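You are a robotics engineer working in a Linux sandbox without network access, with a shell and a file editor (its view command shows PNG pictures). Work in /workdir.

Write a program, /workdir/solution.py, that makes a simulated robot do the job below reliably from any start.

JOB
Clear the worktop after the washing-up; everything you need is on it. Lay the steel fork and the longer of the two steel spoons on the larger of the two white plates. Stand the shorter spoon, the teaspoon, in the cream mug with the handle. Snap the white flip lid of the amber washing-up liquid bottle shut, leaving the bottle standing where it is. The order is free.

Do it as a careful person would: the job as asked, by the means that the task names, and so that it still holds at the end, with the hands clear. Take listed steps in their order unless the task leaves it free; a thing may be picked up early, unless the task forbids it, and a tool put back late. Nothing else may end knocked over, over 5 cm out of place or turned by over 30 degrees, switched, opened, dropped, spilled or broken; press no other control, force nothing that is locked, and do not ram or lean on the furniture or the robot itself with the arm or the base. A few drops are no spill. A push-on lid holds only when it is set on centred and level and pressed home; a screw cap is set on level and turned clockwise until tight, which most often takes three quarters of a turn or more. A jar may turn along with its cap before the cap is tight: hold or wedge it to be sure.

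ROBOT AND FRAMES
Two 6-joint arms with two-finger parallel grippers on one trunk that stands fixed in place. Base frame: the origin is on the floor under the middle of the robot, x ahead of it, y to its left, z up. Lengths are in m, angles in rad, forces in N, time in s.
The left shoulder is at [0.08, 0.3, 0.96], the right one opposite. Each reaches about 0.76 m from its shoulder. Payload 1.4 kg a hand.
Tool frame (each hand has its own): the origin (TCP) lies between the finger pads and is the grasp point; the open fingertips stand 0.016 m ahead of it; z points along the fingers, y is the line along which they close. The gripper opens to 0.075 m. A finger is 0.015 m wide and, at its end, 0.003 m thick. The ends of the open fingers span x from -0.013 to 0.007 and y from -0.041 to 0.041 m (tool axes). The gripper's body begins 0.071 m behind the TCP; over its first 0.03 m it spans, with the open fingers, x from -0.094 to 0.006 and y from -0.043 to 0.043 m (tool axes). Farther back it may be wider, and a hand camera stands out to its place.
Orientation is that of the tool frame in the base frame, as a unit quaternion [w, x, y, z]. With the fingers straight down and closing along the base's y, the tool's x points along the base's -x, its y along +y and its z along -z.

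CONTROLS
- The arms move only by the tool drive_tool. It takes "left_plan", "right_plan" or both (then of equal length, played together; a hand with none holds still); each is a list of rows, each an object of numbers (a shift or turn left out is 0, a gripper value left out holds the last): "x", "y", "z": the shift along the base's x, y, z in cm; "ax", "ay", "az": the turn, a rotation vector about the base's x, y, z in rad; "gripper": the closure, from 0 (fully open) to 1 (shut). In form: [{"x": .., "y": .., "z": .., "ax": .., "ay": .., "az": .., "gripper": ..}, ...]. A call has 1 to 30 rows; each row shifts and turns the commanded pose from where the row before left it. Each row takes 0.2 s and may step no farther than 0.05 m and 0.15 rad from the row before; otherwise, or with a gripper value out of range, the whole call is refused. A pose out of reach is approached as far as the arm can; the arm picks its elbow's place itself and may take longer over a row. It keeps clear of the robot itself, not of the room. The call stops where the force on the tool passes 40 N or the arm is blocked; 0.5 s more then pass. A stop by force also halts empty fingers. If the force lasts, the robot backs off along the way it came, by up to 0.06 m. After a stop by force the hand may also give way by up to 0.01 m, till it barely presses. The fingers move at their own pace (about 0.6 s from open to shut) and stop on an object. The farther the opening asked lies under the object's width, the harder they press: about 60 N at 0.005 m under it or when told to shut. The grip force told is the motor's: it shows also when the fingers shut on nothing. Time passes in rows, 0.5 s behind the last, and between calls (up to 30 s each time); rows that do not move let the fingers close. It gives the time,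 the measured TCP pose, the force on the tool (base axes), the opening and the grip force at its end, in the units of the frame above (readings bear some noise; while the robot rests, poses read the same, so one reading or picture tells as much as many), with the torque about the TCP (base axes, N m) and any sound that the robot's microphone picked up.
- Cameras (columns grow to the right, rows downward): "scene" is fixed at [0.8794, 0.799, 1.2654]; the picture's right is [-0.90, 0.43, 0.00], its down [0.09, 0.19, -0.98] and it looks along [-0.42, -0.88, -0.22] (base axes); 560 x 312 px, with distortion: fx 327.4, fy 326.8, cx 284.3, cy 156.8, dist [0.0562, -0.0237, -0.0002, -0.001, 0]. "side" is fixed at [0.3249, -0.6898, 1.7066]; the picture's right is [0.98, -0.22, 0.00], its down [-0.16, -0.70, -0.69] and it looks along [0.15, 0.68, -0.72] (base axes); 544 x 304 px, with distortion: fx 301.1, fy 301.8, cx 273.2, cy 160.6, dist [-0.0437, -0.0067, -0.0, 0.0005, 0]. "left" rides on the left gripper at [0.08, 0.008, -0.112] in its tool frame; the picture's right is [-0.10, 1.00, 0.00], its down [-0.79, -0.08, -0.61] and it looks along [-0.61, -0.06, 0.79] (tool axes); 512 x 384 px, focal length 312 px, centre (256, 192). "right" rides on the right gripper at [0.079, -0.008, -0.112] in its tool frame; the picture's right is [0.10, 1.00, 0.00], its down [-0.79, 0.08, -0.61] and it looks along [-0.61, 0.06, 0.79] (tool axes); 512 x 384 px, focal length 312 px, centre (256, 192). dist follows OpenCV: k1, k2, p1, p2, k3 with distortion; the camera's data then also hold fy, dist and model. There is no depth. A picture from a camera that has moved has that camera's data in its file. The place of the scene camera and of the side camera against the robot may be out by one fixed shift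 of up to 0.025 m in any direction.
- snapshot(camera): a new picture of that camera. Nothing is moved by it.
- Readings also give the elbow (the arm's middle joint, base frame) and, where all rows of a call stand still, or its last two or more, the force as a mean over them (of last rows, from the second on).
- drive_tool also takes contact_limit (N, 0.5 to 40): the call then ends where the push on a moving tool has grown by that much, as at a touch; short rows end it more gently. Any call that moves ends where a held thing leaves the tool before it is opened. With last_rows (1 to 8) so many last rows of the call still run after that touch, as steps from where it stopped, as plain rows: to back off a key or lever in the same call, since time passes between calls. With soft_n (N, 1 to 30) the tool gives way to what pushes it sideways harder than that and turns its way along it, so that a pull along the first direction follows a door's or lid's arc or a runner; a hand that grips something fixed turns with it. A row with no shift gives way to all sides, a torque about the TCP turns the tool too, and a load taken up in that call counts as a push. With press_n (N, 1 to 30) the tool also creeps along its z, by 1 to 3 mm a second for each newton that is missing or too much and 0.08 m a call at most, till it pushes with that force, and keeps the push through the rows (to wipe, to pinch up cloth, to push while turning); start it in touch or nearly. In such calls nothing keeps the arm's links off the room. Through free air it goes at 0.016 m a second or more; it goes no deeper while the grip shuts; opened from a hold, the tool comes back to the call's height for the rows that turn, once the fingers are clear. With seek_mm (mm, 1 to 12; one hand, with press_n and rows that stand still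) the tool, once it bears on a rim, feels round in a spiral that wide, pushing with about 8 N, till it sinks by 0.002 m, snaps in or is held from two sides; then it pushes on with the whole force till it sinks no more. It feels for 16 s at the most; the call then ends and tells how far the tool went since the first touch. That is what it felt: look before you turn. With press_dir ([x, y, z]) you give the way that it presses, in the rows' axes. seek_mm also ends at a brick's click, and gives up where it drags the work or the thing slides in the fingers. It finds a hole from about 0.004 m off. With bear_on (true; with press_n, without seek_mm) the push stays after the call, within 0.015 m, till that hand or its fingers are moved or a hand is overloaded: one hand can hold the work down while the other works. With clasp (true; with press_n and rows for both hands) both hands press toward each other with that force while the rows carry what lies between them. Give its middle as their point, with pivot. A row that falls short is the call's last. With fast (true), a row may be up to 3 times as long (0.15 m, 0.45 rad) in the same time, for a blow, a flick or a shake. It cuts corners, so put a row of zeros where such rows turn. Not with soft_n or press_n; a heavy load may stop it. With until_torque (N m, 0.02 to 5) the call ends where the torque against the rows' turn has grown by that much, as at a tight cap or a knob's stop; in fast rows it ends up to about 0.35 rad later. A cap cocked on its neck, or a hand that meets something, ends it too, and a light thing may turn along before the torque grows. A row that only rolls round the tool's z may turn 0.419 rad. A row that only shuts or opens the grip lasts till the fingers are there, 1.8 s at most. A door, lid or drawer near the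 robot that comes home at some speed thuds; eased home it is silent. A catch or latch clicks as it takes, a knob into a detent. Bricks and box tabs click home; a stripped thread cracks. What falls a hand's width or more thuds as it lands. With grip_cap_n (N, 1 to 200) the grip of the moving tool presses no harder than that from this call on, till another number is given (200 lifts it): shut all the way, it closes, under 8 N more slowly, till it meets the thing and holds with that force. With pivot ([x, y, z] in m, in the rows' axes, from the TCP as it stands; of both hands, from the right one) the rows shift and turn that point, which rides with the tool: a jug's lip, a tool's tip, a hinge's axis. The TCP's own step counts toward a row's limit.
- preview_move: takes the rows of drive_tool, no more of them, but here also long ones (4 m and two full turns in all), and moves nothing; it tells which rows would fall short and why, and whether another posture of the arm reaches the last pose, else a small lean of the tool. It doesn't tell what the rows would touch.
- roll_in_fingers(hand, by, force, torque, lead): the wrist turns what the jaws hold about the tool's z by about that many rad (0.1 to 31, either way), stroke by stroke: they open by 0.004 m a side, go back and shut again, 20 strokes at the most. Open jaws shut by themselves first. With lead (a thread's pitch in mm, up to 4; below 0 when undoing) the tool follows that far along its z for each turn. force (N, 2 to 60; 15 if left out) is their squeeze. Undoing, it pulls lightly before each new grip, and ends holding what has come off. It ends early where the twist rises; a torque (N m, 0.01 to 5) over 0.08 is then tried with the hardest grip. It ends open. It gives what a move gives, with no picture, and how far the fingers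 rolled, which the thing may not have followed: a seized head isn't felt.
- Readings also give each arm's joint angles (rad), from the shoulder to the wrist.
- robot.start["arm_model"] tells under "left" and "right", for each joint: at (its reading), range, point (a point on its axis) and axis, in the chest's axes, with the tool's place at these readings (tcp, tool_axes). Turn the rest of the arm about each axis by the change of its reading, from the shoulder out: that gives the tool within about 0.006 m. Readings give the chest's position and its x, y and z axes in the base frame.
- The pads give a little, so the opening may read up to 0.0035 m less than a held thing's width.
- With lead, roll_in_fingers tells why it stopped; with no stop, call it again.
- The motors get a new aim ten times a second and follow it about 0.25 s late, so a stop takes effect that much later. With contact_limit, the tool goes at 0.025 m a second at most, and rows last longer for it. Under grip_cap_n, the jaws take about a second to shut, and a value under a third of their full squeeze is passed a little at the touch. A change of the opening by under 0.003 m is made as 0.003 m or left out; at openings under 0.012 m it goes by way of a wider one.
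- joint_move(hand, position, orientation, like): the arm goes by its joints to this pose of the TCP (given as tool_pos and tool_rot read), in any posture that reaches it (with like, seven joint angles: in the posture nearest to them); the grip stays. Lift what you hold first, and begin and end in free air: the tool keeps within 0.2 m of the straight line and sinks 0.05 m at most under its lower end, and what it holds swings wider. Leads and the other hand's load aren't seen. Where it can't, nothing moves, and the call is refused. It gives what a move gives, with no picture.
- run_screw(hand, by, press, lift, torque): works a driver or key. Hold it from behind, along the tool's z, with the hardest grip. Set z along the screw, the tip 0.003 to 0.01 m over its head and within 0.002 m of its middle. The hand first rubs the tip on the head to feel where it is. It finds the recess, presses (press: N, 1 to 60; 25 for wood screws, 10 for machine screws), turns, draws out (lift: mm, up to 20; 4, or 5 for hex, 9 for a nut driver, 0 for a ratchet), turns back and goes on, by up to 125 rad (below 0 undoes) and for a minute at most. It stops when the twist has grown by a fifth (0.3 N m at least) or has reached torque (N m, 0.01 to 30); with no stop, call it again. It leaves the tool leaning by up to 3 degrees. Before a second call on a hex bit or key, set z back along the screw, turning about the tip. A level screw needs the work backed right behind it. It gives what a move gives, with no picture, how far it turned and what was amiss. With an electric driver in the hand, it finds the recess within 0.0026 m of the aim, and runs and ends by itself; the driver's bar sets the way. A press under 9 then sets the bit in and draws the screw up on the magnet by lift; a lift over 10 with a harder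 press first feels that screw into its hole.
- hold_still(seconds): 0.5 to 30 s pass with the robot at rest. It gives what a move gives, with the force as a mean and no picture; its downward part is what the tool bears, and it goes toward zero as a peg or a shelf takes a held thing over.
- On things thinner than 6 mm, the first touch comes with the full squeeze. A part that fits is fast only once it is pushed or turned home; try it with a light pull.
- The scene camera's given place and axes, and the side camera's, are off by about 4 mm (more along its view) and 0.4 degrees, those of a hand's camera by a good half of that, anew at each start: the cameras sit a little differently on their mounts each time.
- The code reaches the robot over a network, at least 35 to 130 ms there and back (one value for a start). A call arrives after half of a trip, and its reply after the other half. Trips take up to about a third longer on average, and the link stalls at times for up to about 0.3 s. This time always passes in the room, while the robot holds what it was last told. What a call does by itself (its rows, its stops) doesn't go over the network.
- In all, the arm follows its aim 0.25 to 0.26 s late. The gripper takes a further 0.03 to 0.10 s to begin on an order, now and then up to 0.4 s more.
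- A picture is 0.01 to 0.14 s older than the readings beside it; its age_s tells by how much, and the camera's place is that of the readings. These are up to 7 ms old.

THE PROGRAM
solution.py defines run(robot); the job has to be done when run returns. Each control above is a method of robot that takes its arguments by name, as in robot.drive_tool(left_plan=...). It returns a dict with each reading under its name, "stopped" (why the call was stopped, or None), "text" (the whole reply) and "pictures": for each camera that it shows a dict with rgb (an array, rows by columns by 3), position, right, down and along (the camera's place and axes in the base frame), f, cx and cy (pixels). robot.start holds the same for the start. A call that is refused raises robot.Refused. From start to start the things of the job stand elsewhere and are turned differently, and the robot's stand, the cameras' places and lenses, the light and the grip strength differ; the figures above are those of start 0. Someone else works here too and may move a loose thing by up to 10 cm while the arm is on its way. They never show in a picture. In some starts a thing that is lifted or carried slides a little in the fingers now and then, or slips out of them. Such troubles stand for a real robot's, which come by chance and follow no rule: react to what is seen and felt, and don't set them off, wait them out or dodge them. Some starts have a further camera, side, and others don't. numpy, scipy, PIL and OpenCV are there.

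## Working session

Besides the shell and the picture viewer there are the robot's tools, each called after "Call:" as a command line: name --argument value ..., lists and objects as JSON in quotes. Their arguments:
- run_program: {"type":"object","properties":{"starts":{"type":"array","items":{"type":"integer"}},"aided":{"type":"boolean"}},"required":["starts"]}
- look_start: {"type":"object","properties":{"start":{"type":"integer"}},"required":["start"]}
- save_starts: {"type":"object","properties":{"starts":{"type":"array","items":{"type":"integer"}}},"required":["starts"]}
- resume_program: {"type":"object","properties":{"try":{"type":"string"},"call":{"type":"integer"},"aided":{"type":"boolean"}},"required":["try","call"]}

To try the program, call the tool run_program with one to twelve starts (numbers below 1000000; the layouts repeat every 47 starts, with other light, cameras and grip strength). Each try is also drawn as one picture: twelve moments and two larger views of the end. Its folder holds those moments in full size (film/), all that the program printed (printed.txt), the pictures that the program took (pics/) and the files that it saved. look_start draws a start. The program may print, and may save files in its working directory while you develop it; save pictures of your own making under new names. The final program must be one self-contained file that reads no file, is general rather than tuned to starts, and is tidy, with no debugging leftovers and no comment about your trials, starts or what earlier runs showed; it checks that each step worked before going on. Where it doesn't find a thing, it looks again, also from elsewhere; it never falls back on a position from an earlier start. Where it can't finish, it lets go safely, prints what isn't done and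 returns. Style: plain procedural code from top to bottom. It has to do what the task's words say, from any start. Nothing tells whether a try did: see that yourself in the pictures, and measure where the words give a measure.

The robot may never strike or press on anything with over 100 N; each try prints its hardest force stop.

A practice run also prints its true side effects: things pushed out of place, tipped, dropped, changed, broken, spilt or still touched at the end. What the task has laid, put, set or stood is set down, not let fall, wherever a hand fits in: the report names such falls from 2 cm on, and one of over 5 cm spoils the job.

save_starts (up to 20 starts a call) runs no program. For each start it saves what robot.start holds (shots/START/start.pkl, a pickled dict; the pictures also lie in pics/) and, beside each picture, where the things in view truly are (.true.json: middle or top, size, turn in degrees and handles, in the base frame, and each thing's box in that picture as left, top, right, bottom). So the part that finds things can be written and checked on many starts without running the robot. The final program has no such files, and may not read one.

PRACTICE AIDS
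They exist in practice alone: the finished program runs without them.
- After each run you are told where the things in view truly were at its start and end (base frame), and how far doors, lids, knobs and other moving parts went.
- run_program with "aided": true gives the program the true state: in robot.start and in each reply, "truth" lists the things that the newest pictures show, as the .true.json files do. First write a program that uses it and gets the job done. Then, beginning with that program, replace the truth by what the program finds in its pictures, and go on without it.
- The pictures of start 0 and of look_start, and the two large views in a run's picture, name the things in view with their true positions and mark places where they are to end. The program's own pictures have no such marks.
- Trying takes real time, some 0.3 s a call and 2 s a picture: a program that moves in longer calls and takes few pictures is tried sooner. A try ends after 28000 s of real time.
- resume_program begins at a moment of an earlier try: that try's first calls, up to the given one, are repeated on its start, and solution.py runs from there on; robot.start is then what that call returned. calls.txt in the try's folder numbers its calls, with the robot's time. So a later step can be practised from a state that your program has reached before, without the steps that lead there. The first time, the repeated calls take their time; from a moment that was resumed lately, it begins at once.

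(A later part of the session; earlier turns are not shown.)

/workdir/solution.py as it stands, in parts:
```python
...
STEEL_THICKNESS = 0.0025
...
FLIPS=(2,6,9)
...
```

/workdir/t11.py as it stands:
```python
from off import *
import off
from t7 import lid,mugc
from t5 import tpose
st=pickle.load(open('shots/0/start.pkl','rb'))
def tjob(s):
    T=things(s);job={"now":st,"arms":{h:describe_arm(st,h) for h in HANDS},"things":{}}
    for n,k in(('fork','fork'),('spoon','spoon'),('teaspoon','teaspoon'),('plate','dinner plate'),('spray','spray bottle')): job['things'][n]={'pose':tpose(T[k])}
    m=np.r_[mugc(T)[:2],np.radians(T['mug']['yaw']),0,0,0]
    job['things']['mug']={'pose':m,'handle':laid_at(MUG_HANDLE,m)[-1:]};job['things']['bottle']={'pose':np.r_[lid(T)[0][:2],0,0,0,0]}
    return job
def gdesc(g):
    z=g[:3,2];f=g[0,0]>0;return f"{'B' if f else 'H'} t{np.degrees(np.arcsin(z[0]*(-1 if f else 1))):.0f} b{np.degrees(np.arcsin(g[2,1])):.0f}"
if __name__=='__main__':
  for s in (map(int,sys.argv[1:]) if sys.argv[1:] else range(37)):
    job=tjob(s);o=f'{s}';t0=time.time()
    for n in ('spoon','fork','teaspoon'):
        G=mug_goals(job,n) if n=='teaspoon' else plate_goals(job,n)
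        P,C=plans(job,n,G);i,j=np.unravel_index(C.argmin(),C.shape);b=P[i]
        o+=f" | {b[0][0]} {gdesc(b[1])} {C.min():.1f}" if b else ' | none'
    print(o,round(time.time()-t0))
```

```bash
cd /workdir && export OMP_NUM_THREADS=1 OPENBLAS_NUM_THREADS=1; grep -c "STEEL_THICKNESS\|robot.Refused\|FLIPS" solution.py; (timeout 500 python dry.py 16 19 20 21 22 24 25 26 > d1.txt 2>&1 & timeout 500 python dry.py 23 28 29 30 31 32 33 34 35 36 > d2.txt 2>&1; wait); cut -c1-220 d1.txt d2.txt
```

```text
6
16 fo l B t30 b-9 s4 p; sp l H t20 b0 s-9 p; te r B t20 b0 s-13 N; te r B t-10 b0 s-17 m;
19 fo r H t40 b0 s-15 p; sp r B t30 b-22 s6 p; te r B t-10 b0 s-25 m;
20 fo l H t40 b-9 s-15 p; sp l H t20 b-4 s-9 p; te r H t0 b-4 s-12 N; te r B t-10 b0 s-25 m;
21 fo l B t30 b-15 s4 p; sp l H t20 b-9 s-10 p; te r B t10 b0 s-28 m;
22 fo l B t-0 b-9 s-16 p; LIMIT sp l B t-10 b-15 s6 p; te r B t-20 b0 s-26 m;
24 fo l B t40 b0 s-13 p; sp l B t30 b-4 s-10 p; te r H t30 b0 s-32 m;
25 fo l H t20 b0 s-14 p; sp l B t30 b0 s-10 p; te r B t-10 b4 s-17 m;
26 fo l B t30 b-4 s4 p; sp l H t20 b-9 s-10 p; te r H t30 b0 s-32 m;
23 fo l H t40 b0 s-15 p; sp l B t20 b0 s-11 p; te r B t40 b9 s8 N; te r B t-10 b4 s-17 m;
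28 fo l B t20 b-9 s-14 p; sp l H t20 b0 s-9 p; te r B t-10 b-9 s-18 m;
29 fo l H t30 b0 s-15 p; sp l H t20 b-4 s-9 p; te r H t30 b0 s-32 m;
30 fo l B t10 b-9 s-15 p; sp l H t0 b4 s-8 p; te r B t-10 b-4 s-17 m;
31 fo l B t20 b0 s-14 p; sp l B t20 b0 s-11 p; te r B t10 b0 s-28 m;
32 fo l H t20 b-15 s4 p; sp l B t20 b-4 s-11 p; te r H t10 b0 s-14 N; te r B t-10 b0 s-25 m;
33 fo l B t10 b-4 s-15 p; sp l B t20 b0 s-11 p; te r H t30 b0 s-32 m;
34 fo l B t10 b-9 s-15 p; sp l B t20 b0 s-11 p; te r H t30 b0 s-32 m;
35 fo l H t10 b0 s-13 p; sp l B t20 b0 s-11 p; te r B t-0 b-4 s-23 m;
36 fo l H t30 b0 s-15 p; sp l H t30 b0 s-10 p; te r B t-10 b0 s-25 m;
```

Call:
run_program --starts '[2,6,9,11,19,20,21,22]' --aided true

```text
start 2: the program ran to its end; ended at 1204 s after 580 calls; force stops 0; side effects: none; picture: runs/015_start2/film.png
truly, at the start (base frame, m): fork middle [0.441, 0.251, 0.911], turned -86.0 degrees; dinner plate middle [0.439, 0.001, 0.912], turned -180.0 degrees; spoon middle [0.337, 0.297, 0.909], turned -91.0 degrees; teaspoon middle [0.401, -0.2, 0.907], turned 178.0 degrees; mug top [0.488, -0.472, 0.907], turned -101.0 degrees; flip lid of the washing-up liquid middle [0.679, -0.024, 1.113], turned to 70.0 degrees (shut 0.0, open 150.0); spray bottle middle [0.45, 0.453, 1.035], turned -90.0 degrees; mug middle [0.485, -0.49, 0.947], turned -101.0 degrees; side plate middle [0.66, 0.405, 0.91], turned -90.0 degrees; top drawer unit drawer middle [0.625, 0.24, 0.777], slid to 0.0 (shut 0.0, open 0.665); sponge middle [0.66, 0.09, 0.916]
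truly, at the end (base frame, m): fork middle [0.428, 0.013, 0.924], turned -82.0 degrees; dinner plate middle [0.433, -0.006, 0.912], turned 177.0 degrees; spoon middle [0.414, 0.003, 0.921], turned -92.0 degrees; teaspoon middle [0.5, -0.491, 0.971], turned 132.0 degrees; mug top [0.488, -0.472, 0.907], turned -101.0 degrees; flip lid of the washing-up liquid middle [0.679, -0.024, 1.113], turned to 70.0 degrees (shut 0.0, open 150.0); spray bottle middle [0.449, 0.459, 1.035], turned -91.0 degrees; mug middle [0.485, -0.49, 0.947], turned -101.0 degrees
truly, parts that move: flip lid of the washing-up liquid turns from 0 (shut) to 150 (open) degrees: 70 at the start, 70 to 70 on the way, 70 at the end; top drawer unit drawer slides from 0 (shut) to 665 (open) mm: 0 at the start, 0 to 0 on the way, 0 at the end; spray bottle trigger turns from 0 (shut) to 20 (open) degrees: -0 at the start, -0 to -0 on the way, -0 at the end; middle cupboard drawer slides from 0 (shut) to 665 (open) mm: 0 at the start, 0 to 0 on the way, 0 at the end; tank lid turns from 0 (shut) to 160 (open) degrees: 141.2 at the start, 141.2 to 141.2 on the way, 141.2 at the end; second drawer unit drawer slides from 0 (shut) to 665 (open) mm: 0 at the start, 0 to 0 on the way, 0 at the end

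start 6: the program ran to its end; ended at 1061 s after 544 calls; force stops 0; side effects: none; picture: runs/015_start6/film.png
truly, at the start (base frame, m): fork middle [0.627, 0.2, 0.911], turned 7.0 degrees; dinner plate middle [0.452, -0.074, 0.912], turned -90.0 degrees; spoon middle [0.446, 0.21, 0.909], turned -100.0 degrees; teaspoon middle [0.41, -0.341, 0.907], turned -38.0 degrees; flip lid of the washing-up liquid middle [0.756, -0.065, 1.113], turned to 70.0 degrees (shut 0.0, open 150.0); spray bottle middle [0.5, 0.403, 1.035], turned -90.0 degrees; mug middle [0.552, -0.347, 0.947], turned -67.0 degrees; spray bottle trigger middle [0.5, 0.439, 1.125], turned to -0.0 degrees (shut 0.0, open 20.0); middle cupboard drawer middle [0.675, -0.37, 0.777], slid to 0.0 (shut 0.0, open 0.665); top drawer unit drawer middle [0.675, 0.19, 0.777], slid to 0.0 (shut 0.0, open 0.665); side plate middle [0.71, 0.355, 0.91], turned -90.0 degrees
truly, at the end (base frame, m): fork middle [0.456, -0.093, 0.922], turned -1.0 degrees; dinner plate middle [0.452, -0.074, 0.912], turned -90.0 degrees; spoon middle [0.462, -0.051, 0.921], turned -179.0 degrees; teaspoon middle [0.465, -0.475, 0.908], turned 55.0 degrees; mug top [0.545, -0.331, 0.907], turned -67.0 degrees; flip lid of the washing-up liquid middle [0.756, -0.065, 1.113], turned to 70.0 degrees (shut 0.0, open 150.0); spray bottle middle [0.5, 0.403, 1.035], turned -90.0 degrees; spray bottle trigger middle [0.5, 0.439, 1.125], turned to -0.0 degrees (shut 0.0, open 20.0); mug middle [0.552, -0.347, 0.947], turned -67.0 degrees
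truly, parts that move: flip lid of the washing-up liquid turns from 0 (shut) to 150 (open) degrees: 70 at the start, 70 to 70 on the way, 70 at the end; spray bottle trigger turns from 0 (shut) to 20 (open) degrees: -0 at the start, -0 to -0 on the way, -0 at the end; middle cupboard drawer slides from 0 (shut) to 665 (open) mm: 0 at the start, 0 to 0 on the way, 0 at the end; top drawer unit drawer slides from 0 (shut) to 665 (open) mm: 0 at the start, 0 to 0 on the way, 0 at the end
Not done: teaspoon in the mug

start 9: the program ran to its end; ended at 232 s after 145 calls; force stops 0; side effects: none; picture: runs/015_start9/film.png
truly, at the start (base frame, m): fork middle [0.475, 0.351, 0.911], turned -90.0 degrees; dinner plate middle [0.45, 0.117, 0.912], turned -90.0 degrees; spoon middle [0.44, 0.38, 0.909], turned -90.0 degrees; teaspoon middle [0.486, -0.156, 0.907], turned -135.0 degrees; mug top [0.492, -0.379, 0.907], turned 87.0 degrees; flip lid of the washing-up liquid middle [0.685, 0.068, 1.113], turned to 70.0 degrees (shut 0.0, open 150.0); spray bottle middle [0.45, 0.553, 1.035], turned -90.0 degrees; spray bottle trigger middle [0.45, 0.589, 1.125], turned to -0.0 degrees (shut 0.0, open 20.0); mug middle [0.493, -0.361, 0.947], turned 87.0 degrees; side plate middle [0.66, 0.505, 0.91], turned -90.0 degrees
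truly, at the end (base frame, m): fork middle [0.445, 0.14, 0.923], turned -150.0 degrees; dinner plate middle [0.45, 0.117, 0.912], turned -90.0 degrees; spoon middle [0.471, 0.1, 0.921], turned -150.0 degrees; teaspoon middle [0.503, -0.391, 0.968], turned 131.0 degrees; mug top [0.492, -0.379, 0.907], turned 87.0 degrees; flip lid of the washing-up liquid middle [0.685, 0.068, 1.113], turned to 70.0 degrees (shut 0.0, open 150.0); spray bottle middle [0.45, 0.553, 1.035], turned -90.0 degrees; mug middle [0.493, -0.361, 0.947], turned 87.0 degrees; spray bottle trigger middle [0.45, 0.589, 1.125], turned to -0.0 degrees (shut 0.0, open 20.0)
truly, parts that move: flip lid of the washing-up liquid turns from 0 (shut) to 150 (open) degrees: 70 at the start, 70 to 70 on the way, 70 at the end; spray bottle trigger turns from 0 (shut) to 20 (open) degrees: -0 at the start, -0 to -0 on the way, -0 at the end; middle cupboard drawer slides from 0 (shut) to 665 (open) mm: 0 at the start, 0 to 0 on the way, 0 at the end; tank lid turns from 0 (shut) to 160 (open) degrees: 141.2 at the start, 141.2 to 141.2 on the way, 141.2 at the end

start 11: the program ran to its end; ended at 603 s after 365 calls; force stops 0; side effects: dinner plate was pushed out of place; picture: runs/015_start11/film.png
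truly, at the start (base frame, m): fork middle [0.525, 0.301, 0.911], turned -90.0 degrees; dinner plate middle [0.5, 0.067, 0.912], turned -90.0 degrees; spoon middle [0.49, 0.33, 0.909], turned -90.0 degrees; teaspoon middle [0.451, -0.195, 0.907], turned -180.0 degrees; mug top [0.425, -0.31, 0.907], turned -73.0 degrees; flip lid of the washing-up liquid middle [0.729, 0.02, 1.113], turned to 70.0 degrees (shut 0.0, open 150.0); mug middle [0.43, -0.327, 0.947], turned -73.0 degrees; spray bottle middle [0.5, 0.503, 1.035], turned -90.0 degrees; spray bottle trigger middle [0.5, 0.539, 1.125], turned to -0.0 degrees (shut 0.0, open 20.0)
truly, at the end (base frame, m): fork middle [0.434, -0.149, 0.922], turned 167.0 degrees; dinner plate middle [0.434, -0.127, 0.912], turned -71.0 degrees; spoon middle [0.491, -0.24, 0.922], turned 120.0 degrees; teaspoon middle [0.437, -0.324, 0.969], turned 139.0 degrees; mug top [0.425, -0.31, 0.907], turned -73.0 degrees; flip lid of the washing-up liquid middle [0.72, 0.009, 1.101], turned to -0.0 degrees (shut 0.0, open 150.0); mug middle [0.43, -0.327, 0.947], turned -73.0 degrees; spray bottle middle [0.5, 0.503, 1.035], turned -90.0 degrees; spray bottle trigger middle [0.5, 0.539, 1.125], turned to -0.0 degrees (shut 0.0, open 20.0)
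truly, parts that move: flip lid of the washing-up liquid turns from 0 (shut) to 150 (open) degrees: 70 at the start, -0 to 70 on the way, -0 at the end; spray bottle trigger turns from 0 (shut) to 20 (open) degrees: -0 at the start, -0 to -0 on the way, -0 at the end; middle cupboard drawer slides from 0 (shut) to 665 (open) mm: 0 at the start, 0 to 0 on the way, 0 at the end; top drawer unit drawer slides from 0 (shut) to 665 (open) mm: 0 at the start, 0 to 0 on the way, 0 at the end; second drawer unit drawer slides from 0 (shut) to 665 (open) mm: 0 at the start, 0 to 0 on the way, 0 at the end
Not done: spoon on the plate

start 19: the program ran to its end; ended at 378 s after 241 calls; force stops 0; side effects: none; picture: runs/015_start19/film.png
truly, at the start (base frame, m): fork middle [0.42, 0.163, 0.911], turned 80.0 degrees; dinner plate middle [0.5, -0.133, 0.912], turned -90.0 degrees; spoon middle [0.49, 0.13, 0.909], turned -90.0 degrees; teaspoon middle [0.408, -0.489, 0.907], turned -96.0 degrees; mug top [0.509, -0.578, 0.907], turned 110.0 degrees; flip lid of the washing-up liquid middle [0.759, -0.204, 1.113], turned to 70.0 degrees (shut 0.0, open 150.0); spray bottle middle [0.5, 0.303, 1.035], turned -90.0 degrees; spray bottle trigger middle [0.5, 0.339, 1.125], turned to -0.0 degrees (shut 0.0, open 20.0); mug middle [0.503, -0.561, 0.947], turned 110.0 degrees; side plate middle [0.71, 0.255, 0.91], turned -90.0 degrees; middle cupboard drawer middle [0.675, -0.47, 0.777], slid to 0.0 (shut 0.0, open 0.665); top drawer unit drawer middle [0.675, 0.09, 0.777], slid to 0.0 (shut 0.0, open 0.665)
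truly, at the end (base frame, m): fork middle [0.509, -0.156, 0.923], turned 28.0 degrees; dinner plate middle [0.5, -0.133, 0.912], turned -90.0 degrees; spoon middle [0.501, -0.108, 0.921], turned -156.0 degrees; teaspoon middle [0.516, -0.596, 0.97], turned 106.0 degrees; mug top [0.509, -0.578, 0.907], turned 110.0 degrees; flip lid of the washing-up liquid middle [0.744, -0.205, 1.101], turned to -0.0 degrees (shut 0.0, open 150.0); spray bottle trigger middle [0.5, 0.339, 1.125], turned to -0.0 degrees (shut 0.0, open 20.0); spray bottle middle [0.5, 0.303, 1.035], turned -90.0 degrees; mug middle [0.503, -0.561, 0.947], turned 110.0 degrees
truly, parts that move: flip lid of the washing-up liquid turns from 0 (shut) to 150 (open) degrees: 70 at the start, -0 to 71.4 on the way, -0 at the end; spray bottle trigger turns from 0 (shut) to 20 (open) degrees: -0 at the start, -0 to -0 on the way, -0 at the end; middle cupboard drawer slides from 0 (shut) to 665 (open) mm: 0 at the start, 0 to 0 on the way, 0 at the end; top drawer unit drawer slides from 0 (shut) to 665 (open) mm: 0 at the start, 0 to 0 on the way, 0 at the end; second drawer unit drawer slides from 0 (shut) to 665 (open) mm: 0 at the start, 0 to 0 on the way, 0 at the end; tank lid turns from 0 (shut) to 160 (open) degrees: 141.2 at the start, 141.2 to 141.2 on the way, 141.2 at the end

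start 20: the program ran to its end; ended at 472 s after 277 calls; force stops 0; side effects: none; picture: runs/015_start20/film.png
truly, at the start (base frame, m): fork middle [0.664, 0.184, 0.911], turned 23.0 degrees; dinner plate middle [0.476, -0.023, 0.912], turned 90.0 degrees; spoon middle [0.459, 0.23, 0.909], turned 55.0 degrees; teaspoon middle [0.497, -0.317, 0.907], turned 85.0 degrees; mug top [0.468, -0.452, 0.907], turned -74.0 degrees; flip lid of the washing-up liquid middle [0.738, -0.137, 1.113], turned to 70.0 degrees (shut 0.0, open 150.0); mug middle [0.473, -0.469, 0.947], turned -74.0 degrees; spray bottle middle [0.5, 0.403, 1.035], turned -90.0 degrees; spray bottle trigger middle [0.5, 0.439, 1.125], turned to -0.0 degrees (shut 0.0, open 20.0); middle cupboard drawer middle [0.675, -0.37, 0.777], slid to 0.0 (shut 0.0, open 0.665); top drawer unit drawer middle [0.675, 0.19, 0.777], slid to 0.0 (shut 0.0, open 0.665); side plate middle [0.71, 0.355, 0.91], turned -90.0 degrees
truly, at the end (base frame, m): fork middle [0.472, -0.041, 0.923], turned -15.0 degrees; dinner plate middle [0.476, -0.023, 0.912], turned 90.0 degrees; spoon middle [0.472, 0.007, 0.921], turned -18.0 degrees; teaspoon middle [0.477, -0.473, 0.971], turned 134.0 degrees; mug top [0.468, -0.452, 0.907], turned -74.0 degrees; flip lid of the washing-up liquid middle [0.746, -0.124, 1.101], turned to -0.0 degrees (shut 0.0, open 150.0); mug middle [0.473, -0.469, 0.947], turned -74.0 degrees; spray bottle trigger middle [0.5, 0.439, 1.125], turned to -0.0 degrees (shut 0.0, open 20.0); spray bottle middle [0.5, 0.403, 1.035], turned -90.0 degrees
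truly, parts that move: flip lid of the washing-up liquid turns from 0 (shut) to 150 (open) degrees: 70 at the start, -0 to 70 on the way, -0 at the end; spray bottle trigger turns from 0 (shut) to 20 (open) degrees: -0 at the start, -0 to -0 on the way, -0 at the end; middle cupboard drawer slides from 0 (shut) to 665 (open) mm: 0 at the start, 0 to 0 on the way, 0 at the end; top drawer unit drawer slides from 0 (shut) to 665 (open) mm: 0 at the start, 0 to 0 on the way, 0 at the end

start 21: the program ran to its end; ended at 386 s after 237 calls; force stops 0; side effects: none; picture: runs/015_start21/film.png
truly, at the start (base frame, m): fork middle [0.571, 0.288, 0.911], turned -93.0 degrees; dinner plate middle [0.5, -0.033, 0.912], turned -90.0 degrees; spoon middle [0.385, 0.275, 0.909], turned 91.0 degrees; teaspoon middle [0.418, -0.256, 0.907], turned 128.0 degrees; mug top [0.486, -0.413, 0.907], turned 19.0 degrees; flip lid of the washing-up liquid middle [0.704, -0.094, 1.113], turned to 70.0 degrees (shut 0.0, open 150.0); mug middle [0.503, -0.407, 0.947], turned 19.0 degrees; spray bottle middle [0.5, 0.403, 1.035], turned -90.0 degrees; spray bottle trigger middle [0.5, 0.439, 1.125], turned to -0.0 degrees (shut 0.0, open 20.0); middle cupboard drawer middle [0.675, -0.37, 0.777], slid to 0.0 (shut 0.0, open 0.665); top drawer unit drawer middle [0.675, 0.19, 0.777], slid to 0.0 (shut 0.0, open 0.665); side plate middle [0.71, 0.355, 0.91], turned -90.0 degrees
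truly, at the end (base frame, m): fork middle [0.515, -0.05, 0.923], turned -156.0 degrees; dinner plate middle [0.5, -0.032, 0.912], turned -90.0 degrees; spoon middle [0.475, -0.015, 0.921], turned 29.0 degrees; teaspoon middle [0.5, -0.427, 0.97], turned 131.0 degrees; mug top [0.486, -0.413, 0.907], turned 19.0 degrees; flip lid of the washing-up liquid middle [0.698, -0.08, 1.101], turned to -0.0 degrees (shut 0.0, open 150.0); mug middle [0.503, -0.407, 0.947], turned 19.0 degrees; spray bottle middle [0.5, 0.403, 1.035], turned -90.0 degrees; spray bottle trigger middle [0.5, 0.439, 1.125], turned to -0.0 degrees (shut 0.0, open 20.0)
truly, parts that move: flip lid of the washing-up liquid turns from 0 (shut) to 150 (open) degrees: 70 at the start, -0 to 70 on the way, -0 at the end; spray bottle trigger turns from 0 (shut) to 20 (open) degrees: -0 at the start, -0 to -0 on the way, -0 at the end; middle cupboard drawer slides from 0 (shut) to 665 (open) mm: 0 at the start, 0 to 0 on the way, 0 at the end; top drawer unit drawer slides from 0 (shut) to 665 (open) mm: 0 at the start, 0 to 0 on the way, 0 at the end; second drawer unit drawer slides from 0 (shut) to 665 (open) mm: 0 at the start, 0 to 0 on the way, 0 at the end

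start 22: the program ran to its end; ended at 368 s after 215 calls; force stops 0; side effects: none; picture: runs/015_start22/film.png
truly, at the start (base frame, m): fork middle [0.525, 0.201, 0.911], turned -90.0 degrees; dinner plate middle [0.477, -0.05, 0.912], turned -90.0 degrees; spoon middle [0.49, 0.23, 0.909], turned -90.0 degrees; teaspoon middle [0.398, -0.291, 0.907], turned 51.0 degrees; mug top [0.551, -0.269, 0.907], turned -56.0 degrees; flip lid of the washing-up liquid middle [0.713, -0.09, 1.113], turned to 70.0 degrees (shut 0.0, open 150.0); spray bottle middle [0.5, 0.403, 1.035], turned -90.0 degrees; mug middle [0.561, -0.284, 0.947], turned -56.0 degrees; spray bottle trigger middle [0.5, 0.439, 1.125], turned to -0.0 degrees (shut 0.0, open 20.0); middle cupboard drawer middle [0.675, -0.37, 0.777], slid to 0.0 (shut 0.0, open 0.665); top drawer unit drawer middle [0.675, 0.19, 0.777], slid to 0.0 (shut 0.0, open 0.665); side plate middle [0.71, 0.355, 0.91], turned -90.0 degrees
truly, at the end (base frame, m): fork middle [0.46, -0.01, 0.925], turned -150.0 degrees; dinner plate middle [0.477, -0.05, 0.912], turned -90.0 degrees; spoon middle [0.486, -0.073, 0.925], turned -149.0 degrees; teaspoon middle [0.57, -0.278, 0.971], turned 123.0 degrees; mug top [0.551, -0.269, 0.907], turned -56.0 degrees; flip lid of the washing-up liquid middle [0.711, -0.075, 1.101], turned to -0.0 degrees (shut 0.0, open 150.0); spray bottle middle [0.5, 0.403, 1.035], turned -90.0 degrees; spray bottle trigger middle [0.5, 0.439, 1.125], turned to -0.0 degrees (shut 0.0, open 20.0); mug middle [0.561, -0.284, 0.947], turned -56.0 degrees
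truly, parts that move: flip lid of the washing-up liquid turns from 0 (shut) to 150 (open) degrees: 70 at the start, -0 to 70 on the way, -0 at the end; spray bottle trigger turns from 0 (shut) to 20 (open) degrees: -0 at the start, -0 to -0 on the way, -0 at the end; middle cupboard drawer slides from 0 (shut) to 665 (open) mm: 0 at the start, 0 to 0 on the way, 0 at the end; top drawer unit drawer slides from 0 (shut) to 665 (open) mm: 0 at the start, 0 to 0 on the way, 0 at the end
```

```bash
cd /workdir; python anom.py 15 | sed -n '/start11/,/start2$/p;/start20/,/start6/p' | cut -c1-150
```

```text
## 015_start11
  == NO PLAN fork
== spoon left B t20 b-4 s-11 plate
  confirm spoon v25 [0 0 0] seen 0.82 score -0.0
  MISSED c99 tipz 19 err [-2 -7 19] [-0.1 -0.2 0. ] F [0. 0. 1.] w 0.0255 0.1
  == spoon left B t20 b0 s-10 plate
== fork left B t-20 b-4 s36 plate
  inhand [12 -3 23] 21 2.0
  inhand [11 -2 22] 20 1.0
  confirm plate v47 [-1 1 0] seen 0.22 score 0.2
  confirm plate v48 [-1 1 0] seen 0.94 score -0.06
  over c208 tipz 119 err [-135 359 73] [-81.1 9.3 142.7] F [ 0. -3. -1.] w 0.0208 53.4
  inhand [14 -3 24] 76 59.0
  over c212 tipz 190 err [-139 234 145] [-64.9 17.8 130.8] F [-2. 1. -3.] w 0.0208 54.4
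  inhand [15 -3 23] 69 52.0
  over c216 tipz 190 err [-138 233 145] [-64.8 18. 130.7] F [-2. 3. -4.] w 0.0208 54.3
  inhand [14 -3 24] 69 52.0
  inhand [13 -3 22] 17 0.0
  inhand [13 -3 22] 17 0.0
  == fork left B t30 b0 s45 plate
  confirm spoon v68 [ 7 -9 -21] seen 1.0 score 0.01
  note spoon [ 0.42 -0.115 2.694 0.009 0.165 2.822] 0.21 v69+3 truth [0.468, -0.241, 0.923] 118.0 7
  note spoon [ 0.527 -0.182 4.533 0.021 0.03 -0.32 ] 0.23 v69+4 truth [0.468, -0.241, 0.923] 118.0 7
  note spoon [ 0.497 -0.136 3.892 0.013 -0.09 -0.32 ] 0.21 v69+5 truth [0.468, -0.241, 0.923] 118.0 7
  note spoon [ 0.47 -0.241 2.067 0.014 -0.105 -0.028] 0.39 v74+12 truth [0.468, -0.241, 0.923] 118.0 7
  == spoon right H t-10 b0 s-7 plate
  MISSED c339 tipz 28 err [ 9 -4 13] [-1.6 -3.3 -0.1] F [-1. 1. 7.] w 0.0 42.2
  note spoon [ 0.44 -0.158 3.047 0.017 0.015 0.32 ] 0.53 v91+3 truth [0.491, -0.24, 0.922] 120.0 7
  note fork [ 0.445 -0.155 -0.427 0.016 -0.045 -0.032] 0.43 v95+3 truth [0.434, -0.149, 0.922] 167.0 5
  note spoon [ 0.536 -0.068 -1.21 0.021 -0.03 -0.32 ] 0.53 v99+3 truth [0.491, -0.24, 0.922] 120.0 7
  Not done: spoon on the plate
## 015_start19
== fork right H t40 b0 s-15 plate
  note fork [ 0.49 -0.165 0.488 0.013 -0.105 -0.06 ] 0.43 v25+3 truth [0.509, -0.156, 0.923] 28.0 7
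== spoon left H t-10 b15 s-7 plate
  confirm spoon v28 [ 1 -1 -10] seen 0.89 score 0.02
  == spoon right B t30 b-9 s6 plate
  inhand [-3 -2 12] 78 0.0
  inhand [-3 -4 14] 78 0.0
  inhand [-3 -3 14] 78 2.0
== teaspoon right B t-10 b0 s-25 mug
  confirm fork v47 [16 6 0] seen 1.0 score 0.24
## 015_start2
## 015_start20
  note fork [ 0.65 0.191 0.412 -0. 0. -0.032] 0.55 v0+12 truth [0.664, 0.184, 0.911] 23.0 0
== fork left H t40 b-9 s-15 plate
  confirm fork v24 [-5 -5 10] seen 0.89 score 0.23
  == fork left H t40 b0 s-3 plate
  !!call 106 stopped in row 6 (left hand): the held thing left the tool; the commanded pose is now the measured one None
  MISSED c106 tipz 50 err [ 0 1 42] [ 0.1 -0.6 -0.3] F [ 1. -1. 0.] w 0.0 38.4
  == fork left H t30 b0 s-15 plate
  == teaspoon right H t-10 b-4 s-11 None
  == teaspoon right B t-0 b0 s-23 mug
  confirm mug v52 [ 9 -2 0] seen 1.0 score 0.89
## 015_start21
== fork left B t30 b-15 s4 plate
  confirm fork v21 [ 4 0 -1] seen 0.79 score -0.02
  == fork left B t20 b-22 s4 plate
  inhand [-4 6 6] 67 1.0
  inhand [-5 5 4] 67 0.0
  inhand [-5 5 5] 67 3.0
== teaspoon right B t10 b0 s-28 mug
  note spoon [ 0.472 -0.016 0.555 0.013 -0.09 0.24 ] 0.48 v52+3 truth [0.475, -0.015, 0.921] 29.0 7
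## 015_start22
== spoon left H t-10 b15 s24 plate
  inhand [8 1 5] 15 1.0
## 015_start6
```

```bash
cd /workdir && sed -n '/== fork left B t-20/,/== spoon right/p' runs/015_start11/dbg.txt | cut -c1-150 | head -70
```

```text
== fork left B t-20 b-4 s36 plate
  hover c182 tipz 58 err [-2 -2  5] [ 0.5 -1.  -0.7] F [-6. -2. -1.] w 0.0 39.3
  confirm fork v45 [  0  -1 -10] seen 0.89 score 0.69
  confirm fork v46 [0 0 0] seen 0.75 score 0.7
  near c188 tipz 18 err [-1  2 -1] [0.  0.1 0.1] F [-0.  1. -0.] w 0.041 0.1
  down c189 tipz 1 err [0 1 1] [ 0.  -0.3  0.3] F [6. 4. 6.] w 0.041 0.2
  lifted c192 tipz 39 err [-3  4 -7] [1.3 1.3 0.2] F [-7. -2. -4.] w 0.0208 53.7
    inhand [12 -3 23] 21 2.0
  over c197 tipz 38 err [-1  0 -8] [ 0.2  0.8 -0. ] F [ 4.  0. -3.] w 0.0208 54.2
    inhand [11 -2 22] 20 1.0
  confirm plate v47 [-1  1  0] seen 0.22 score 0.2
  confirm plate v48 [-1  1  0] seen 0.94 score -0.06
note plate [ 0.457 -0.123  0.     0.     0.     0.   ] 0.47 v49+3 truth [0.455, -0.121, 0.912] -89.0 0
  over c208 tipz 119 err [-135  359   73] [-81.1   9.3 142.7] F [ 0. -3. -1.] w 0.0208 53.4
    inhand [14 -3 24] 76 59.0
  confirm plate v52 [ 0 -1  0] seen 0.89 score 0.61
  over c212 tipz 190 err [-139  234  145] [-64.9  17.8 130.8] F [-2.  1. -3.] w 0.0208 54.4
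    inhand [15 -3 23] 69 52.0
  confirm plate v53 [0 0 0] seen 0.89 score 0.59
  over c216 tipz 190 err [-138  233  145] [-64.8  18.  130.7] F [-2.  3. -4.] w 0.0208 54.3
    inhand [14 -3 24] 69 52.0
  over c220 tipz 45 err [-1  0 -1] [-0.1  0.3  0.2] F [-1. -1.  0.] w 0.0205 54.1
    inhand [13 -3 22] 17 0.0
  low c224 tipz 8 err [0 0 1] [-0.1 -0.3  0.1] F [-2. -0.  1.] w 0.0205 53.9
    inhand [13 -3 22] 17 0.0
  end c226 tipz 4 err [0 0 3] [-0.  -0.5  0.1] F [-2. -0.  2.] w 0.0205 53.9
note fork [ 0.429  0.251  4.452 -0.     0.    -0.028] 0.95 v54+3 truth [0.43, 0.254, 0.911] -105.0 0
== fork left B t30 b0 s45 plate
  hover c238 tipz 52 err [ 0 -1  4] [-0.7 -0.3 -0.1] F [ 2. -1.  2.] w 0.0 41.1
  confirm fork v57 [0 0 0] seen 1.0 score 0.53
  confirm fork v58 [0 0 0] seen 1.0 score 0.44
  near c245 tipz 16 err [ 1  0 -1] [-0.1  0.  -0.1] F [ 2. -2.  1.] w 0.043 0.0
  down c246 tipz 1 err [ 1 -2  1] [-0.4 -0.5 -0.6] F [ 2. -5.  5.] w 0.043 0.0
  lifted c249 tipz 42 err [-2  0 -3] [-0.   0.5  0.2] F [-1.  2. -2.] w 0.0235 54.3
    inhand [-5 -1  9] 0 1.0
  over c254 tipz 47 err [ 1 -1  2] [-0.2 -0.2 -0.1] F [  9. -12.   2.] w 0.0235 54.5
    inhand [-2  0  7] 0 0.0
  confirm plate v59 [0 0 0] seen 0.47 score 0.54
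  low c260 tipz 19 err [0 0 0] [-0.2 -0.2  0.1] F [ 3. -4.  0.] w 0.0235 53.4
    inhand [-2 -2  9] 5 3.0
  confirm plate v60 [0 0 0] seen 0.44 score 0.43
  end c263 tipz 15 err [0 0 2] [-0.3 -0.3  0.1] F [ 4. -5.  1.] w 0.0235 54.2
note fork [ 0.448 -0.14   2.583  0.014 -0.06  -0.06 ] 0.73 v61+3 truth [0.449, -0.142, 0.922] 149.0 5
  confirm fork v64 [ 2 -4  0] seen 1.0 score 0.3
note fork [ 0.449 -0.143  2.65   0.014 -0.06   0.264] 0.8 v65+3 truth [0.449, -0.142, 0.922] 149.0 5
  confirm spoon v68 [  7  -9 -21] seen 1.0 score 0.01
note spoon [ 0.42  -0.115  2.694  0.009  0.165  2.822] 0.21 v69+3 truth [0.468, -0.241, 0.923] 118.0 7
note spoon [ 0.527 -0.182  4.533  0.021  0.03  -0.32 ] 0.23 v69+4 truth [0.468, -0.241, 0.923] 118.0 7
note spoon [ 0.497 -0.136  3.892  0.013 -0.09  -0.32 ] 0.21 v69+5 truth [0.468, -0.241, 0.923] 118.0 7
note spoon [ 0.47  -0.241  2.067  0.014 -0.105 -0.028] 0.39 v74+12 truth [0.468, -0.241, 0.923] 118.0 7
note spoon [ 0.469 -0.24   2.068  0.014 -0.105  0.   ] 0.55 v86+3 truth [0.468, -0.241, 0.923] 118.0 7
== spoon right H t-10 b0 s-7 plate
```

```bash
cd /workdir && for s in 2 6 9; do echo "#### $s"; grep -E "^(==|##|note|Not|in mug)|MISSED|lifted|down|!!" runs/015_start$s/dbg.txt | tail -n +8 | sed -E 's/ +/ /g; s/err \[[^]]*\] \[[^]]*\]//' | cut -c1-130; done | head -190
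```

```text
#### 2
## FLIP fork 8.803891663076897
 down c40 tipz 5  F [-2. 3. 7.] w 0.0263 0.4
 lifted c43 tipz 37  F [ 0. -0. -2.] w 0.0068 50.5
note fork [ 0.347 0.284 4.607 -0.005 0.09 3.23 ] 0.1 v14+3 truth [0.295, 0.279, 1.106] 2.0 93
note fork [ 0.327 0.348 -1.251 -0. 0. 0.028] 0.14 v14+4 truth [0.335, 0.385, 1.007] 21.0 90
note fork [ 0.339 0.344 1.875 -0.005 0.09 3.234] 0.21 v14+5 truth [0.534, 0.325, 1.033] 10.0 93
note fork [ 0.855 0.295 0.037 0.001 0.015 -0.32 ] 0.21 v19+12 truth [0.255, 0.435, 1.045] 42.0 94
note fork [0.843 0.288 0.15 0.001 0.015 0.32 ] 0.25 v31+3 truth [0.417, 0.294, 1.223] 5.0 91
note fork [ 0.859 0.29 0.163 0.001 0. -0.236] 0.25 v31+4 truth [0.585, 0.223, 1.056] -2.0 91
note fork [ 0.86 0.29 0.163 0.001 0. -0.208] 0.25 v31+5 truth [0.535, 0.359, 1.142] 14.0 92
note fork [ 0.29 -0.692 -1.71 -0. 0. -0.144] 0.16 v19+29 truth [0.259, 0.437, 1.049] 42.0 94
note fork [ 0.289 -0.469 -1.705 -0. 0. 0.064] 0.13 v48+3 truth [0.258, 0.437, 1.048] 42.0 94
note fork [ 0.286 -0.701 -1.667 -0. 0. -0.032] 0.1 v48+4 truth [0.258, 0.437, 1.048] 42.0 94
note fork [ 0.287 -0.682 -1.667 -0. 0. -0.028] 0.1 v48+5 truth [0.258, 0.436, 1.048] 42.0 94
note fork [ 0.566 -0.264 1.614 -0.003 0.105 2.822] 0.37 v19+46 truth [0.26, 0.438, 1.049] 42.0 94
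note fork [ 0.566 -0.231 4.724 -0.003 0.105 3.462] 0.43 v65+3 truth [0.259, 0.437, 1.049] 42.0 94
== fork right H t-20 b9 s-29 plate
 down c187 tipz 2  F [-5. -2. 2.] w 0.0272 0.5
 MISSED c190 tipz 45  F [-2. -0. -0.] w 0.0 36.9
note fork [ 0.567 -0.213 4.733 -0.003 0.105 3.462] 0.41 v70+3 truth [0.258, 0.437, 1.048] 42.0 94
== fork right H t-20 b9 s-29 plate
note fork [ 0.567 -0.215 4.73 -0.003 0.105 3.462] 0.43 v74+3 truth [0.258, 0.437, 1.048] 42.0 94
== fork right H t-20 b9 s-29 plate
 down c221 tipz 3  F [ 1. -1. 2.] w 0.0273 0.1
 MISSED c224 tipz 51  F [ 0. -1. 0.] w 0.0 35.7
note fork [0.464 0.053 2.092 0.012 0.12 3.462] 0.26 v79+3 truth [0.257, 0.437, 1.048] 43.0 94
note fork [ 0.567 -0.227 4.731 -0.003 0.105 3.462] 0.36 v79+4 truth [0.257, 0.437, 1.048] 43.0 94
note fork [ 0.567 -0.249 1.608 -0.006 0.09 3.17 ] 0.36 v79+5 truth [0.257, 0.437, 1.048] 43.0 94
note fork [ 0.331 0.331 1.864 -0. 0. 0.06 ] 0.21 v84+12 truth [0.26, 0.436, 1.049] 42.0 94
note fork [ 0.337 0.314 1.834 -0.003 0.105 3.462] 0.33 v96+3 truth [0.415, 0.288, 0.99] 8.0 95
note fork [ 0.339 0.326 1.901 -0.006 0.09 3.142] 0.25 v96+4 truth [0.475, 0.288, 0.996] 6.0 94
note fork [ 0.326 0.342 -1.649 0.001 0.015 0.32 ] 0.27 v96+5 truth [0.356, 0.292, 1.011] 5.0 92
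note fork [ 0.567 -0.325 1.621 -0.003 0.105 2.822] 0.38 v84+29 truth [0.26, 0.437, 1.049] 42.0 94
note fork [ 0.568 -0.295 4.678 -0.005 0.09 3.23 ] 0.42 v113+3 truth [0.259, 0.437, 1.049] 42.0 94
== fork right B t-10 b-15 s39 plate
 down c318 tipz 5  F [1. 1. 6.] w 0.042 0.1
 MISSED c319 tipz 1  F [-1. 0. 2.] w 0.0 33.2
note fork [ 0.567 -0.213 4.729 -0.003 0.105 3.462] 0.32 v118+3 truth [0.259, 0.437, 1.048] 42.0 94
note fork [ 0.567 -0.249 1.612 -0.006 0.09 3.142] 0.36 v118+4 truth [0.259, 0.437, 1.048] 42.0 94
note fork [ 0.567 -0.273 1.622 -0.006 0.09 3.142] 0.35 v118+5 truth [0.259, 0.437, 1.048] 42.0 94
note fork [ 0.566 -0.241 4.69 -0.003 0.105 3.462] 0.39 v123+12 truth [0.259, 0.437, 1.049] 42.0 94
note fork [ 0.567 -0.227 4.722 -0.003 0.105 3.462] 0.46 v135+3 truth [0.259, 0.436, 1.048] 42.0 94
== fork right H t-20 b9 s-29 plate
 down c376 tipz 3  F [ 2. -2. 6.] w 0.0267 0.6
 MISSED c379 tipz 47  F [ 2. -0. 0.] w 0.0 38.4
note fork [ 0.567 -0.221 4.722 -0.003 0.105 3.462] 0.44 v140+3 truth [0.258, 0.436, 1.048] 42.0 94
== fork right H t-20 b9 s-29 plate
 down c397 tipz 3  F [ 1. -2. 4.] w 0.0273 0.4
 MISSED c400 tipz 51  F [-3. -0. 0.] w 0.0 35.8
note fork [ 0.567 -0.219 4.726 -0.003 0.105 3.462] 0.44 v145+3 truth [0.258, 0.436, 1.048] 42.0 94
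== fork right H t-20 b9 s-29 plate
 down c420 tipz 3  F [ 6. -2. 4.] w 0.0274 0.5
 MISSED c423 tipz 51  F [ 3. -1. 1.] w 0.0 34.1
note fork [ 0.567 -0.22 4.735 -0.003 0.105 3.462] 0.43 v150+3 truth [0.258, 0.436, 1.048] 42.0 94
== fork right H t-20 b9 s-29 plate
note fork [ 0.568 -0.228 -1.534 -0.003 0.105 3.462] 0.41 v154+3 truth [0.257, 0.436, 1.048] 42.0 94
## FLIP spoon 4.444063435158503
note spoon [ 0.334 0.295 -1.55 -0. 0. 0.18 ] 0.76 v158+3 truth [0.334, 0.297, 0.909] -90.0 7
== spoon left H t20 b4 s-10 plate
 down c466 tipz 3  F [1. 2. 6.] w 0.0254 0.0
 lifted c469 tipz 39  F [-0. 0. -3.] w 0.0022 49.7
note spoon [ 0.406 0.022 4.587 0.014 -0.075 -0.3 ] 0.72 v165+3 truth [0.414, 0.003, 0.921] -92.0 5
## FLIP teaspoon inf
== teaspoon right B t10 b0 s-28 mug
 down c506 tipz -1  F [0. 1. 6.] w 0.0261 0.1
 lifted c509 tipz 43  F [-1. -0. -2.] w 0.0068 49.6
in mug 0.41 [ 0.515 -0.508 1.018] 176
note spoon [ 0.407 0.025 4.602 0.013 -0.09 -0.3 ] 0.73 v177+3 truth [0.414, 0.003, 0.921] -92.0 5
== fork right B t10 b-15 s40 plate
 down c550 tipz 5  F [-1. 0. 4.] w 0.0419 0.2
 MISSED c553 tipz 55  F [-6. -1. -2.] w 0.0 38.4
note fork [0.427 0.012 1.76 0.014 0. 0.272] 0.5 v182+3 truth [0.428, 0.013, 0.924] -82.0 7
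note fork [ 0.429 0.015 -1.473 0.012 -0.09 0. ] 0.69 v186+3 truth [0.428, 0.013, 0.924] -82.0 7
note spoon [ 0.406 0.023 4.573 0.014 -0.075 -0.272] 0.7 v190+3 truth [0.414, 0.003, 0.921] -92.0 5
#### 6
## FLIP fork 3.7082447287157603
 down c42 tipz 4  F [-10. 1. 2.] w 0.0258 0.1
 lifted c45 tipz 33  F [-1. -0. -3.] w 0.0067 52.0
note fork [ 0.572 0.211 1.011 -0.006 0.09 3.114] 0.75 v14+3 truth [0.568, 0.211, 0.902] 59.0 175
== fork left H t40 b-4 s-2 plate
 down c74 tipz 5  F [ 1. -4. 7.] w 0.0252 0.1
 lifted c77 tipz 39  F [ 0. 0. -1.] w 0.0059 52.0
note fork [ 0.458 -0.1 -0.024 0.015 0.105 3.322] 0.79 v21+3 truth [0.456, -0.094, 0.922] -1.0 174
## FLIP spoon inf
== spoon left B t30 b-9 s-10 plate
 down c112 tipz 6  F [ 3. -4. 7.] w 0.0255 0.4
 lifted c115 tipz 42  F [-2. 1. -2.] w 0.0076 52.3
note spoon [ 0.454 -0.052 3.115 0.015 -0.045 -0.028] 0.8 v28+3 truth [0.462, -0.051, 0.921] -179.0 6
## FLIP teaspoon 3.913794182570907
 down c148 tipz 3  F [-6. 3. 8.] w 0.0249 0.1
 lifted c151 tipz 38  F [-0. -1. -2.] w 0.0056 51.8
note teaspoon [ 0.463 -0.474 0.988 -0.008 0.105 3.142] 0.68 v33+3 truth [0.458, -0.472, 0.908] 45.0 176
== teaspoon right B t0 b4 s-47 mug
note teaspoon [ 0.463 -0.475 0.996 -0.008 0.105 3.17 ] 0.73 v38+3 truth [0.458, -0.472, 0.908] 45.0 176
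== teaspoon right B t0 b4 s-47 mug
note teaspoon [ 0.463 -0.475 0.983 -0.008 0.105 3.174] 0.72 v43+3 truth [0.458, -0.472, 0.908] 45.0 176
== teaspoon right B t0 b4 s-47 mug
note teaspoon [ 0.462 -0.475 0.949 -0.008 0.105 3.23 ] 0.7 v48+3 truth [0.458, -0.472, 0.908] 45.0 176
== teaspoon right B t-10 b4 s-49 mug
note teaspoon [ 0.463 -0.475 0.992 -0.008 0.105 3.17 ] 0.74 v53+3 truth [0.458, -0.472, 0.908] 45.0 176
== teaspoon right B t0 b4 s-47 mug
note teaspoon [ 0.463 -0.475 0.982 -0.008 0.105 3.17 ] 0.72 v58+3 truth [0.458, -0.472, 0.908] 45.0 176
== teaspoon right B t-10 b4 s-49 mug
note teaspoon [ 0.463 -0.475 0.991 -0.008 0.105 3.17 ] 0.73 v63+3 truth [0.458, -0.472, 0.908] 45.0 176
== teaspoon right B t0 b4 s-47 mug
note teaspoon [ 0.463 -0.475 0.984 -0.008 0.105 3.17 ] 0.72 v68+3 truth [0.458, -0.472, 0.908] 45.0 176
== teaspoon right B t0 b4 s-47 mug
 down c274 tipz 8  F [ 1. -0. 2.] w 0.0274 0.1
 MISSED c275 tipz 7  F [ 2. -1. 2.] w 0.0 37.4
note teaspoon [ 0.469 -0.479 1.132 -0.008 0.105 3.202] 0.73 v74+3 truth [0.465, -0.475, 0.908] 55.0 176
note fork [ 0.461 -0.094 -0.008 0.014 0.105 3.054] 0.62 v78+3 truth [0.456, -0.093, 0.922] -1.0 174
== teaspoon right B t0 b4 s-47 mug
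 MISSED c306 tipz 19  F [ 0. 1. -3.] w 0.0269 0.1
note teaspoon [ 0.468 -0.478 1.127 -0.008 0.105 3.234] 0.75 v85+3 truth [0.465, -0.475, 0.908] 55.0 176
== teaspoon right B t0 b4 s-47 mug
 MISSED c325 tipz 21  F [-1. 0. 1.] w 0.0272 0.0
note teaspoon [ 0.469 -0.479 1.159 -0.008 0.105 3.17 ] 0.76 v91+3 truth [0.465, -0.475, 0.908] 55.0 176
== teaspoon right B t0 b4 s-47 mug
note teaspoon [ 0.468 -0.478 1.12 -0.008 0.105 3.23 ] 0.74 v96+3 truth [0.465, -0.475, 0.908] 55.0 176
== teaspoon right B t0 b4 s-47 mug
note teaspoon [ 0.468 -0.479 1.152 -0.008 0.105 3.174] 0.76 v101+3 truth [0.465, -0.475, 0.908] 55.0 176
== teaspoon right B t0 b4 s-47 mug
note teaspoon [ 0.468 -0.478 1.118 -0.008 0.105 3.234] 0.73 v106+3 truth [0.465, -0.475, 0.908] 55.0 176
== teaspoon right B t0 b4 s-47 mug
note teaspoon [ 0.468 -0.479 1.15 -0.008 0.105 3.17 ] 0.76 v111+3 truth [0.465, -0.475, 0.908] 55.0 176
== teaspoon right B t0 b4 s-47 mug
note teaspoon [ 0.468 -0.479 1.154 -0.008 0.105 3.17 ] 0.76 v116+3 truth [0.465, -0.475, 0.908] 55.0 176
== teaspoon right B t0 b4 s-47 mug
note teaspoon [ 0.468 -0.478 1.124 -0.008 0.105 3.234] 0.76 v121+3 truth [0.465, -0.475, 0.908] 55.0 176
note fork [ 0.462 -0.093 -0.014 0.013 0.105 3.106] 0.63 v125+3 truth [0.456, -0.093, 0.922] -1.0 174
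== teaspoon right B t0 b4 s-47 mug
 MISSED c433 tipz 20  F [-5. 4. -1.] w 0.0269 0.1
note teaspoon [ 0.468 -0.479 1.154 -0.008 0.105 3.17 ] 0.76 v132+3 truth [0.465, -0.475, 0.908] 55.0 176
== teaspoon right B t0 b4 s-47 mug
note teaspoon [ 0.468 -0.478 1.113 -0.008 0.105 3.234] 0.76 v137+3 truth [0.465, -0.475, 0.908] 55.0 176
== teaspoon right B t0 b4 s-47 mug
note teaspoon [ 0.469 -0.479 1.15 -0.008 0.105 3.17 ] 0.76 v142+3 truth [0.465, -0.475, 0.908] 55.0 176
== teaspoon right B t0 b4 s-47 mug
note teaspoon [ 0.468 -0.478 1.123 -0.008 0.105 3.23 ] 0.74 v147+3 truth [0.465, -0.475, 0.908] 55.0 176
== teaspoon right B t0 b4 s-47 mug
note teaspoon [ 0.469 -0.479 1.16 -0.008 0.105 3.17 ] 0.75 v152+3 truth [0.465, -0.475, 0.908] 55.0 176
== teaspoon right B t0 b4 s-47 mug
note teaspoon [ 0.468 -0.478 1.123 -0.008 0.105 3.234] 0.75 v157+3 truth [0.465, -0.475, 0.908] 55.0 176
== teaspoon right B t0 b4 s-47 mug
note teaspoon [ 0.469 -0.479 1.162 -0.008 0.105 3.17 ] 0.75 v162+3 truth [0.465, -0.475, 0.908] 55.0 176
== teaspoon right B t0 b4 s-47 mug
note teaspoon [ 0.468 -0.478 1.126 -0.008 0.105 3.206] 0.75 v167+3 truth [0.465, -0.475, 0.908] 55.0 176
note fork [ 0.459 -0.093 -0.018 0.014 0.105 3.17 ] 0.59 v171+3 truth [0.456, -0.093, 0.922] -1.0 174
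Not done: teaspoon in the mug
#### 9
## FLIP fork inf
== fork left B t20 b-4 s-14 plate
 down c40 tipz 1  F [-0. -1. 4.] w 0.026 0.1
 lifted c43 tipz 44  F [-2. 0. -2.] w 0.0067 52.5
note fork [ 0.443 0.142 3.633 0.014 -0.06 -0.064] 0.87 v16+3 truth [0.445, 0.14, 0.923] -150.0 5
## FLIP spoon inf
== spoon left B t20 b-4 s-11 plate
 down c78 tipz 2  F [ 3. -1. 4.] w 0.026 0.1
 lifted c81 tipz 38  F [-0. -0. -2.] w 0.0072 53.2
note spoon [ 0.47 0.101 3.655 0.014 -0.06 -0.06 ] 0.87 v23+3 truth [0.471, 0.1, 0.921] -150.0 7
## FLIP teaspoon inf
== teaspoon right B t10 b0 s-28 mug
 down c116 tipz 1  F [7. 2. 4.] w 0.0264 0.1
 lifted c119 tipz 50  F [-8. -3. -5.] w 0.0066 52.9
in mug 0.55 [ 0.52 -0.415 1.017] 34
```

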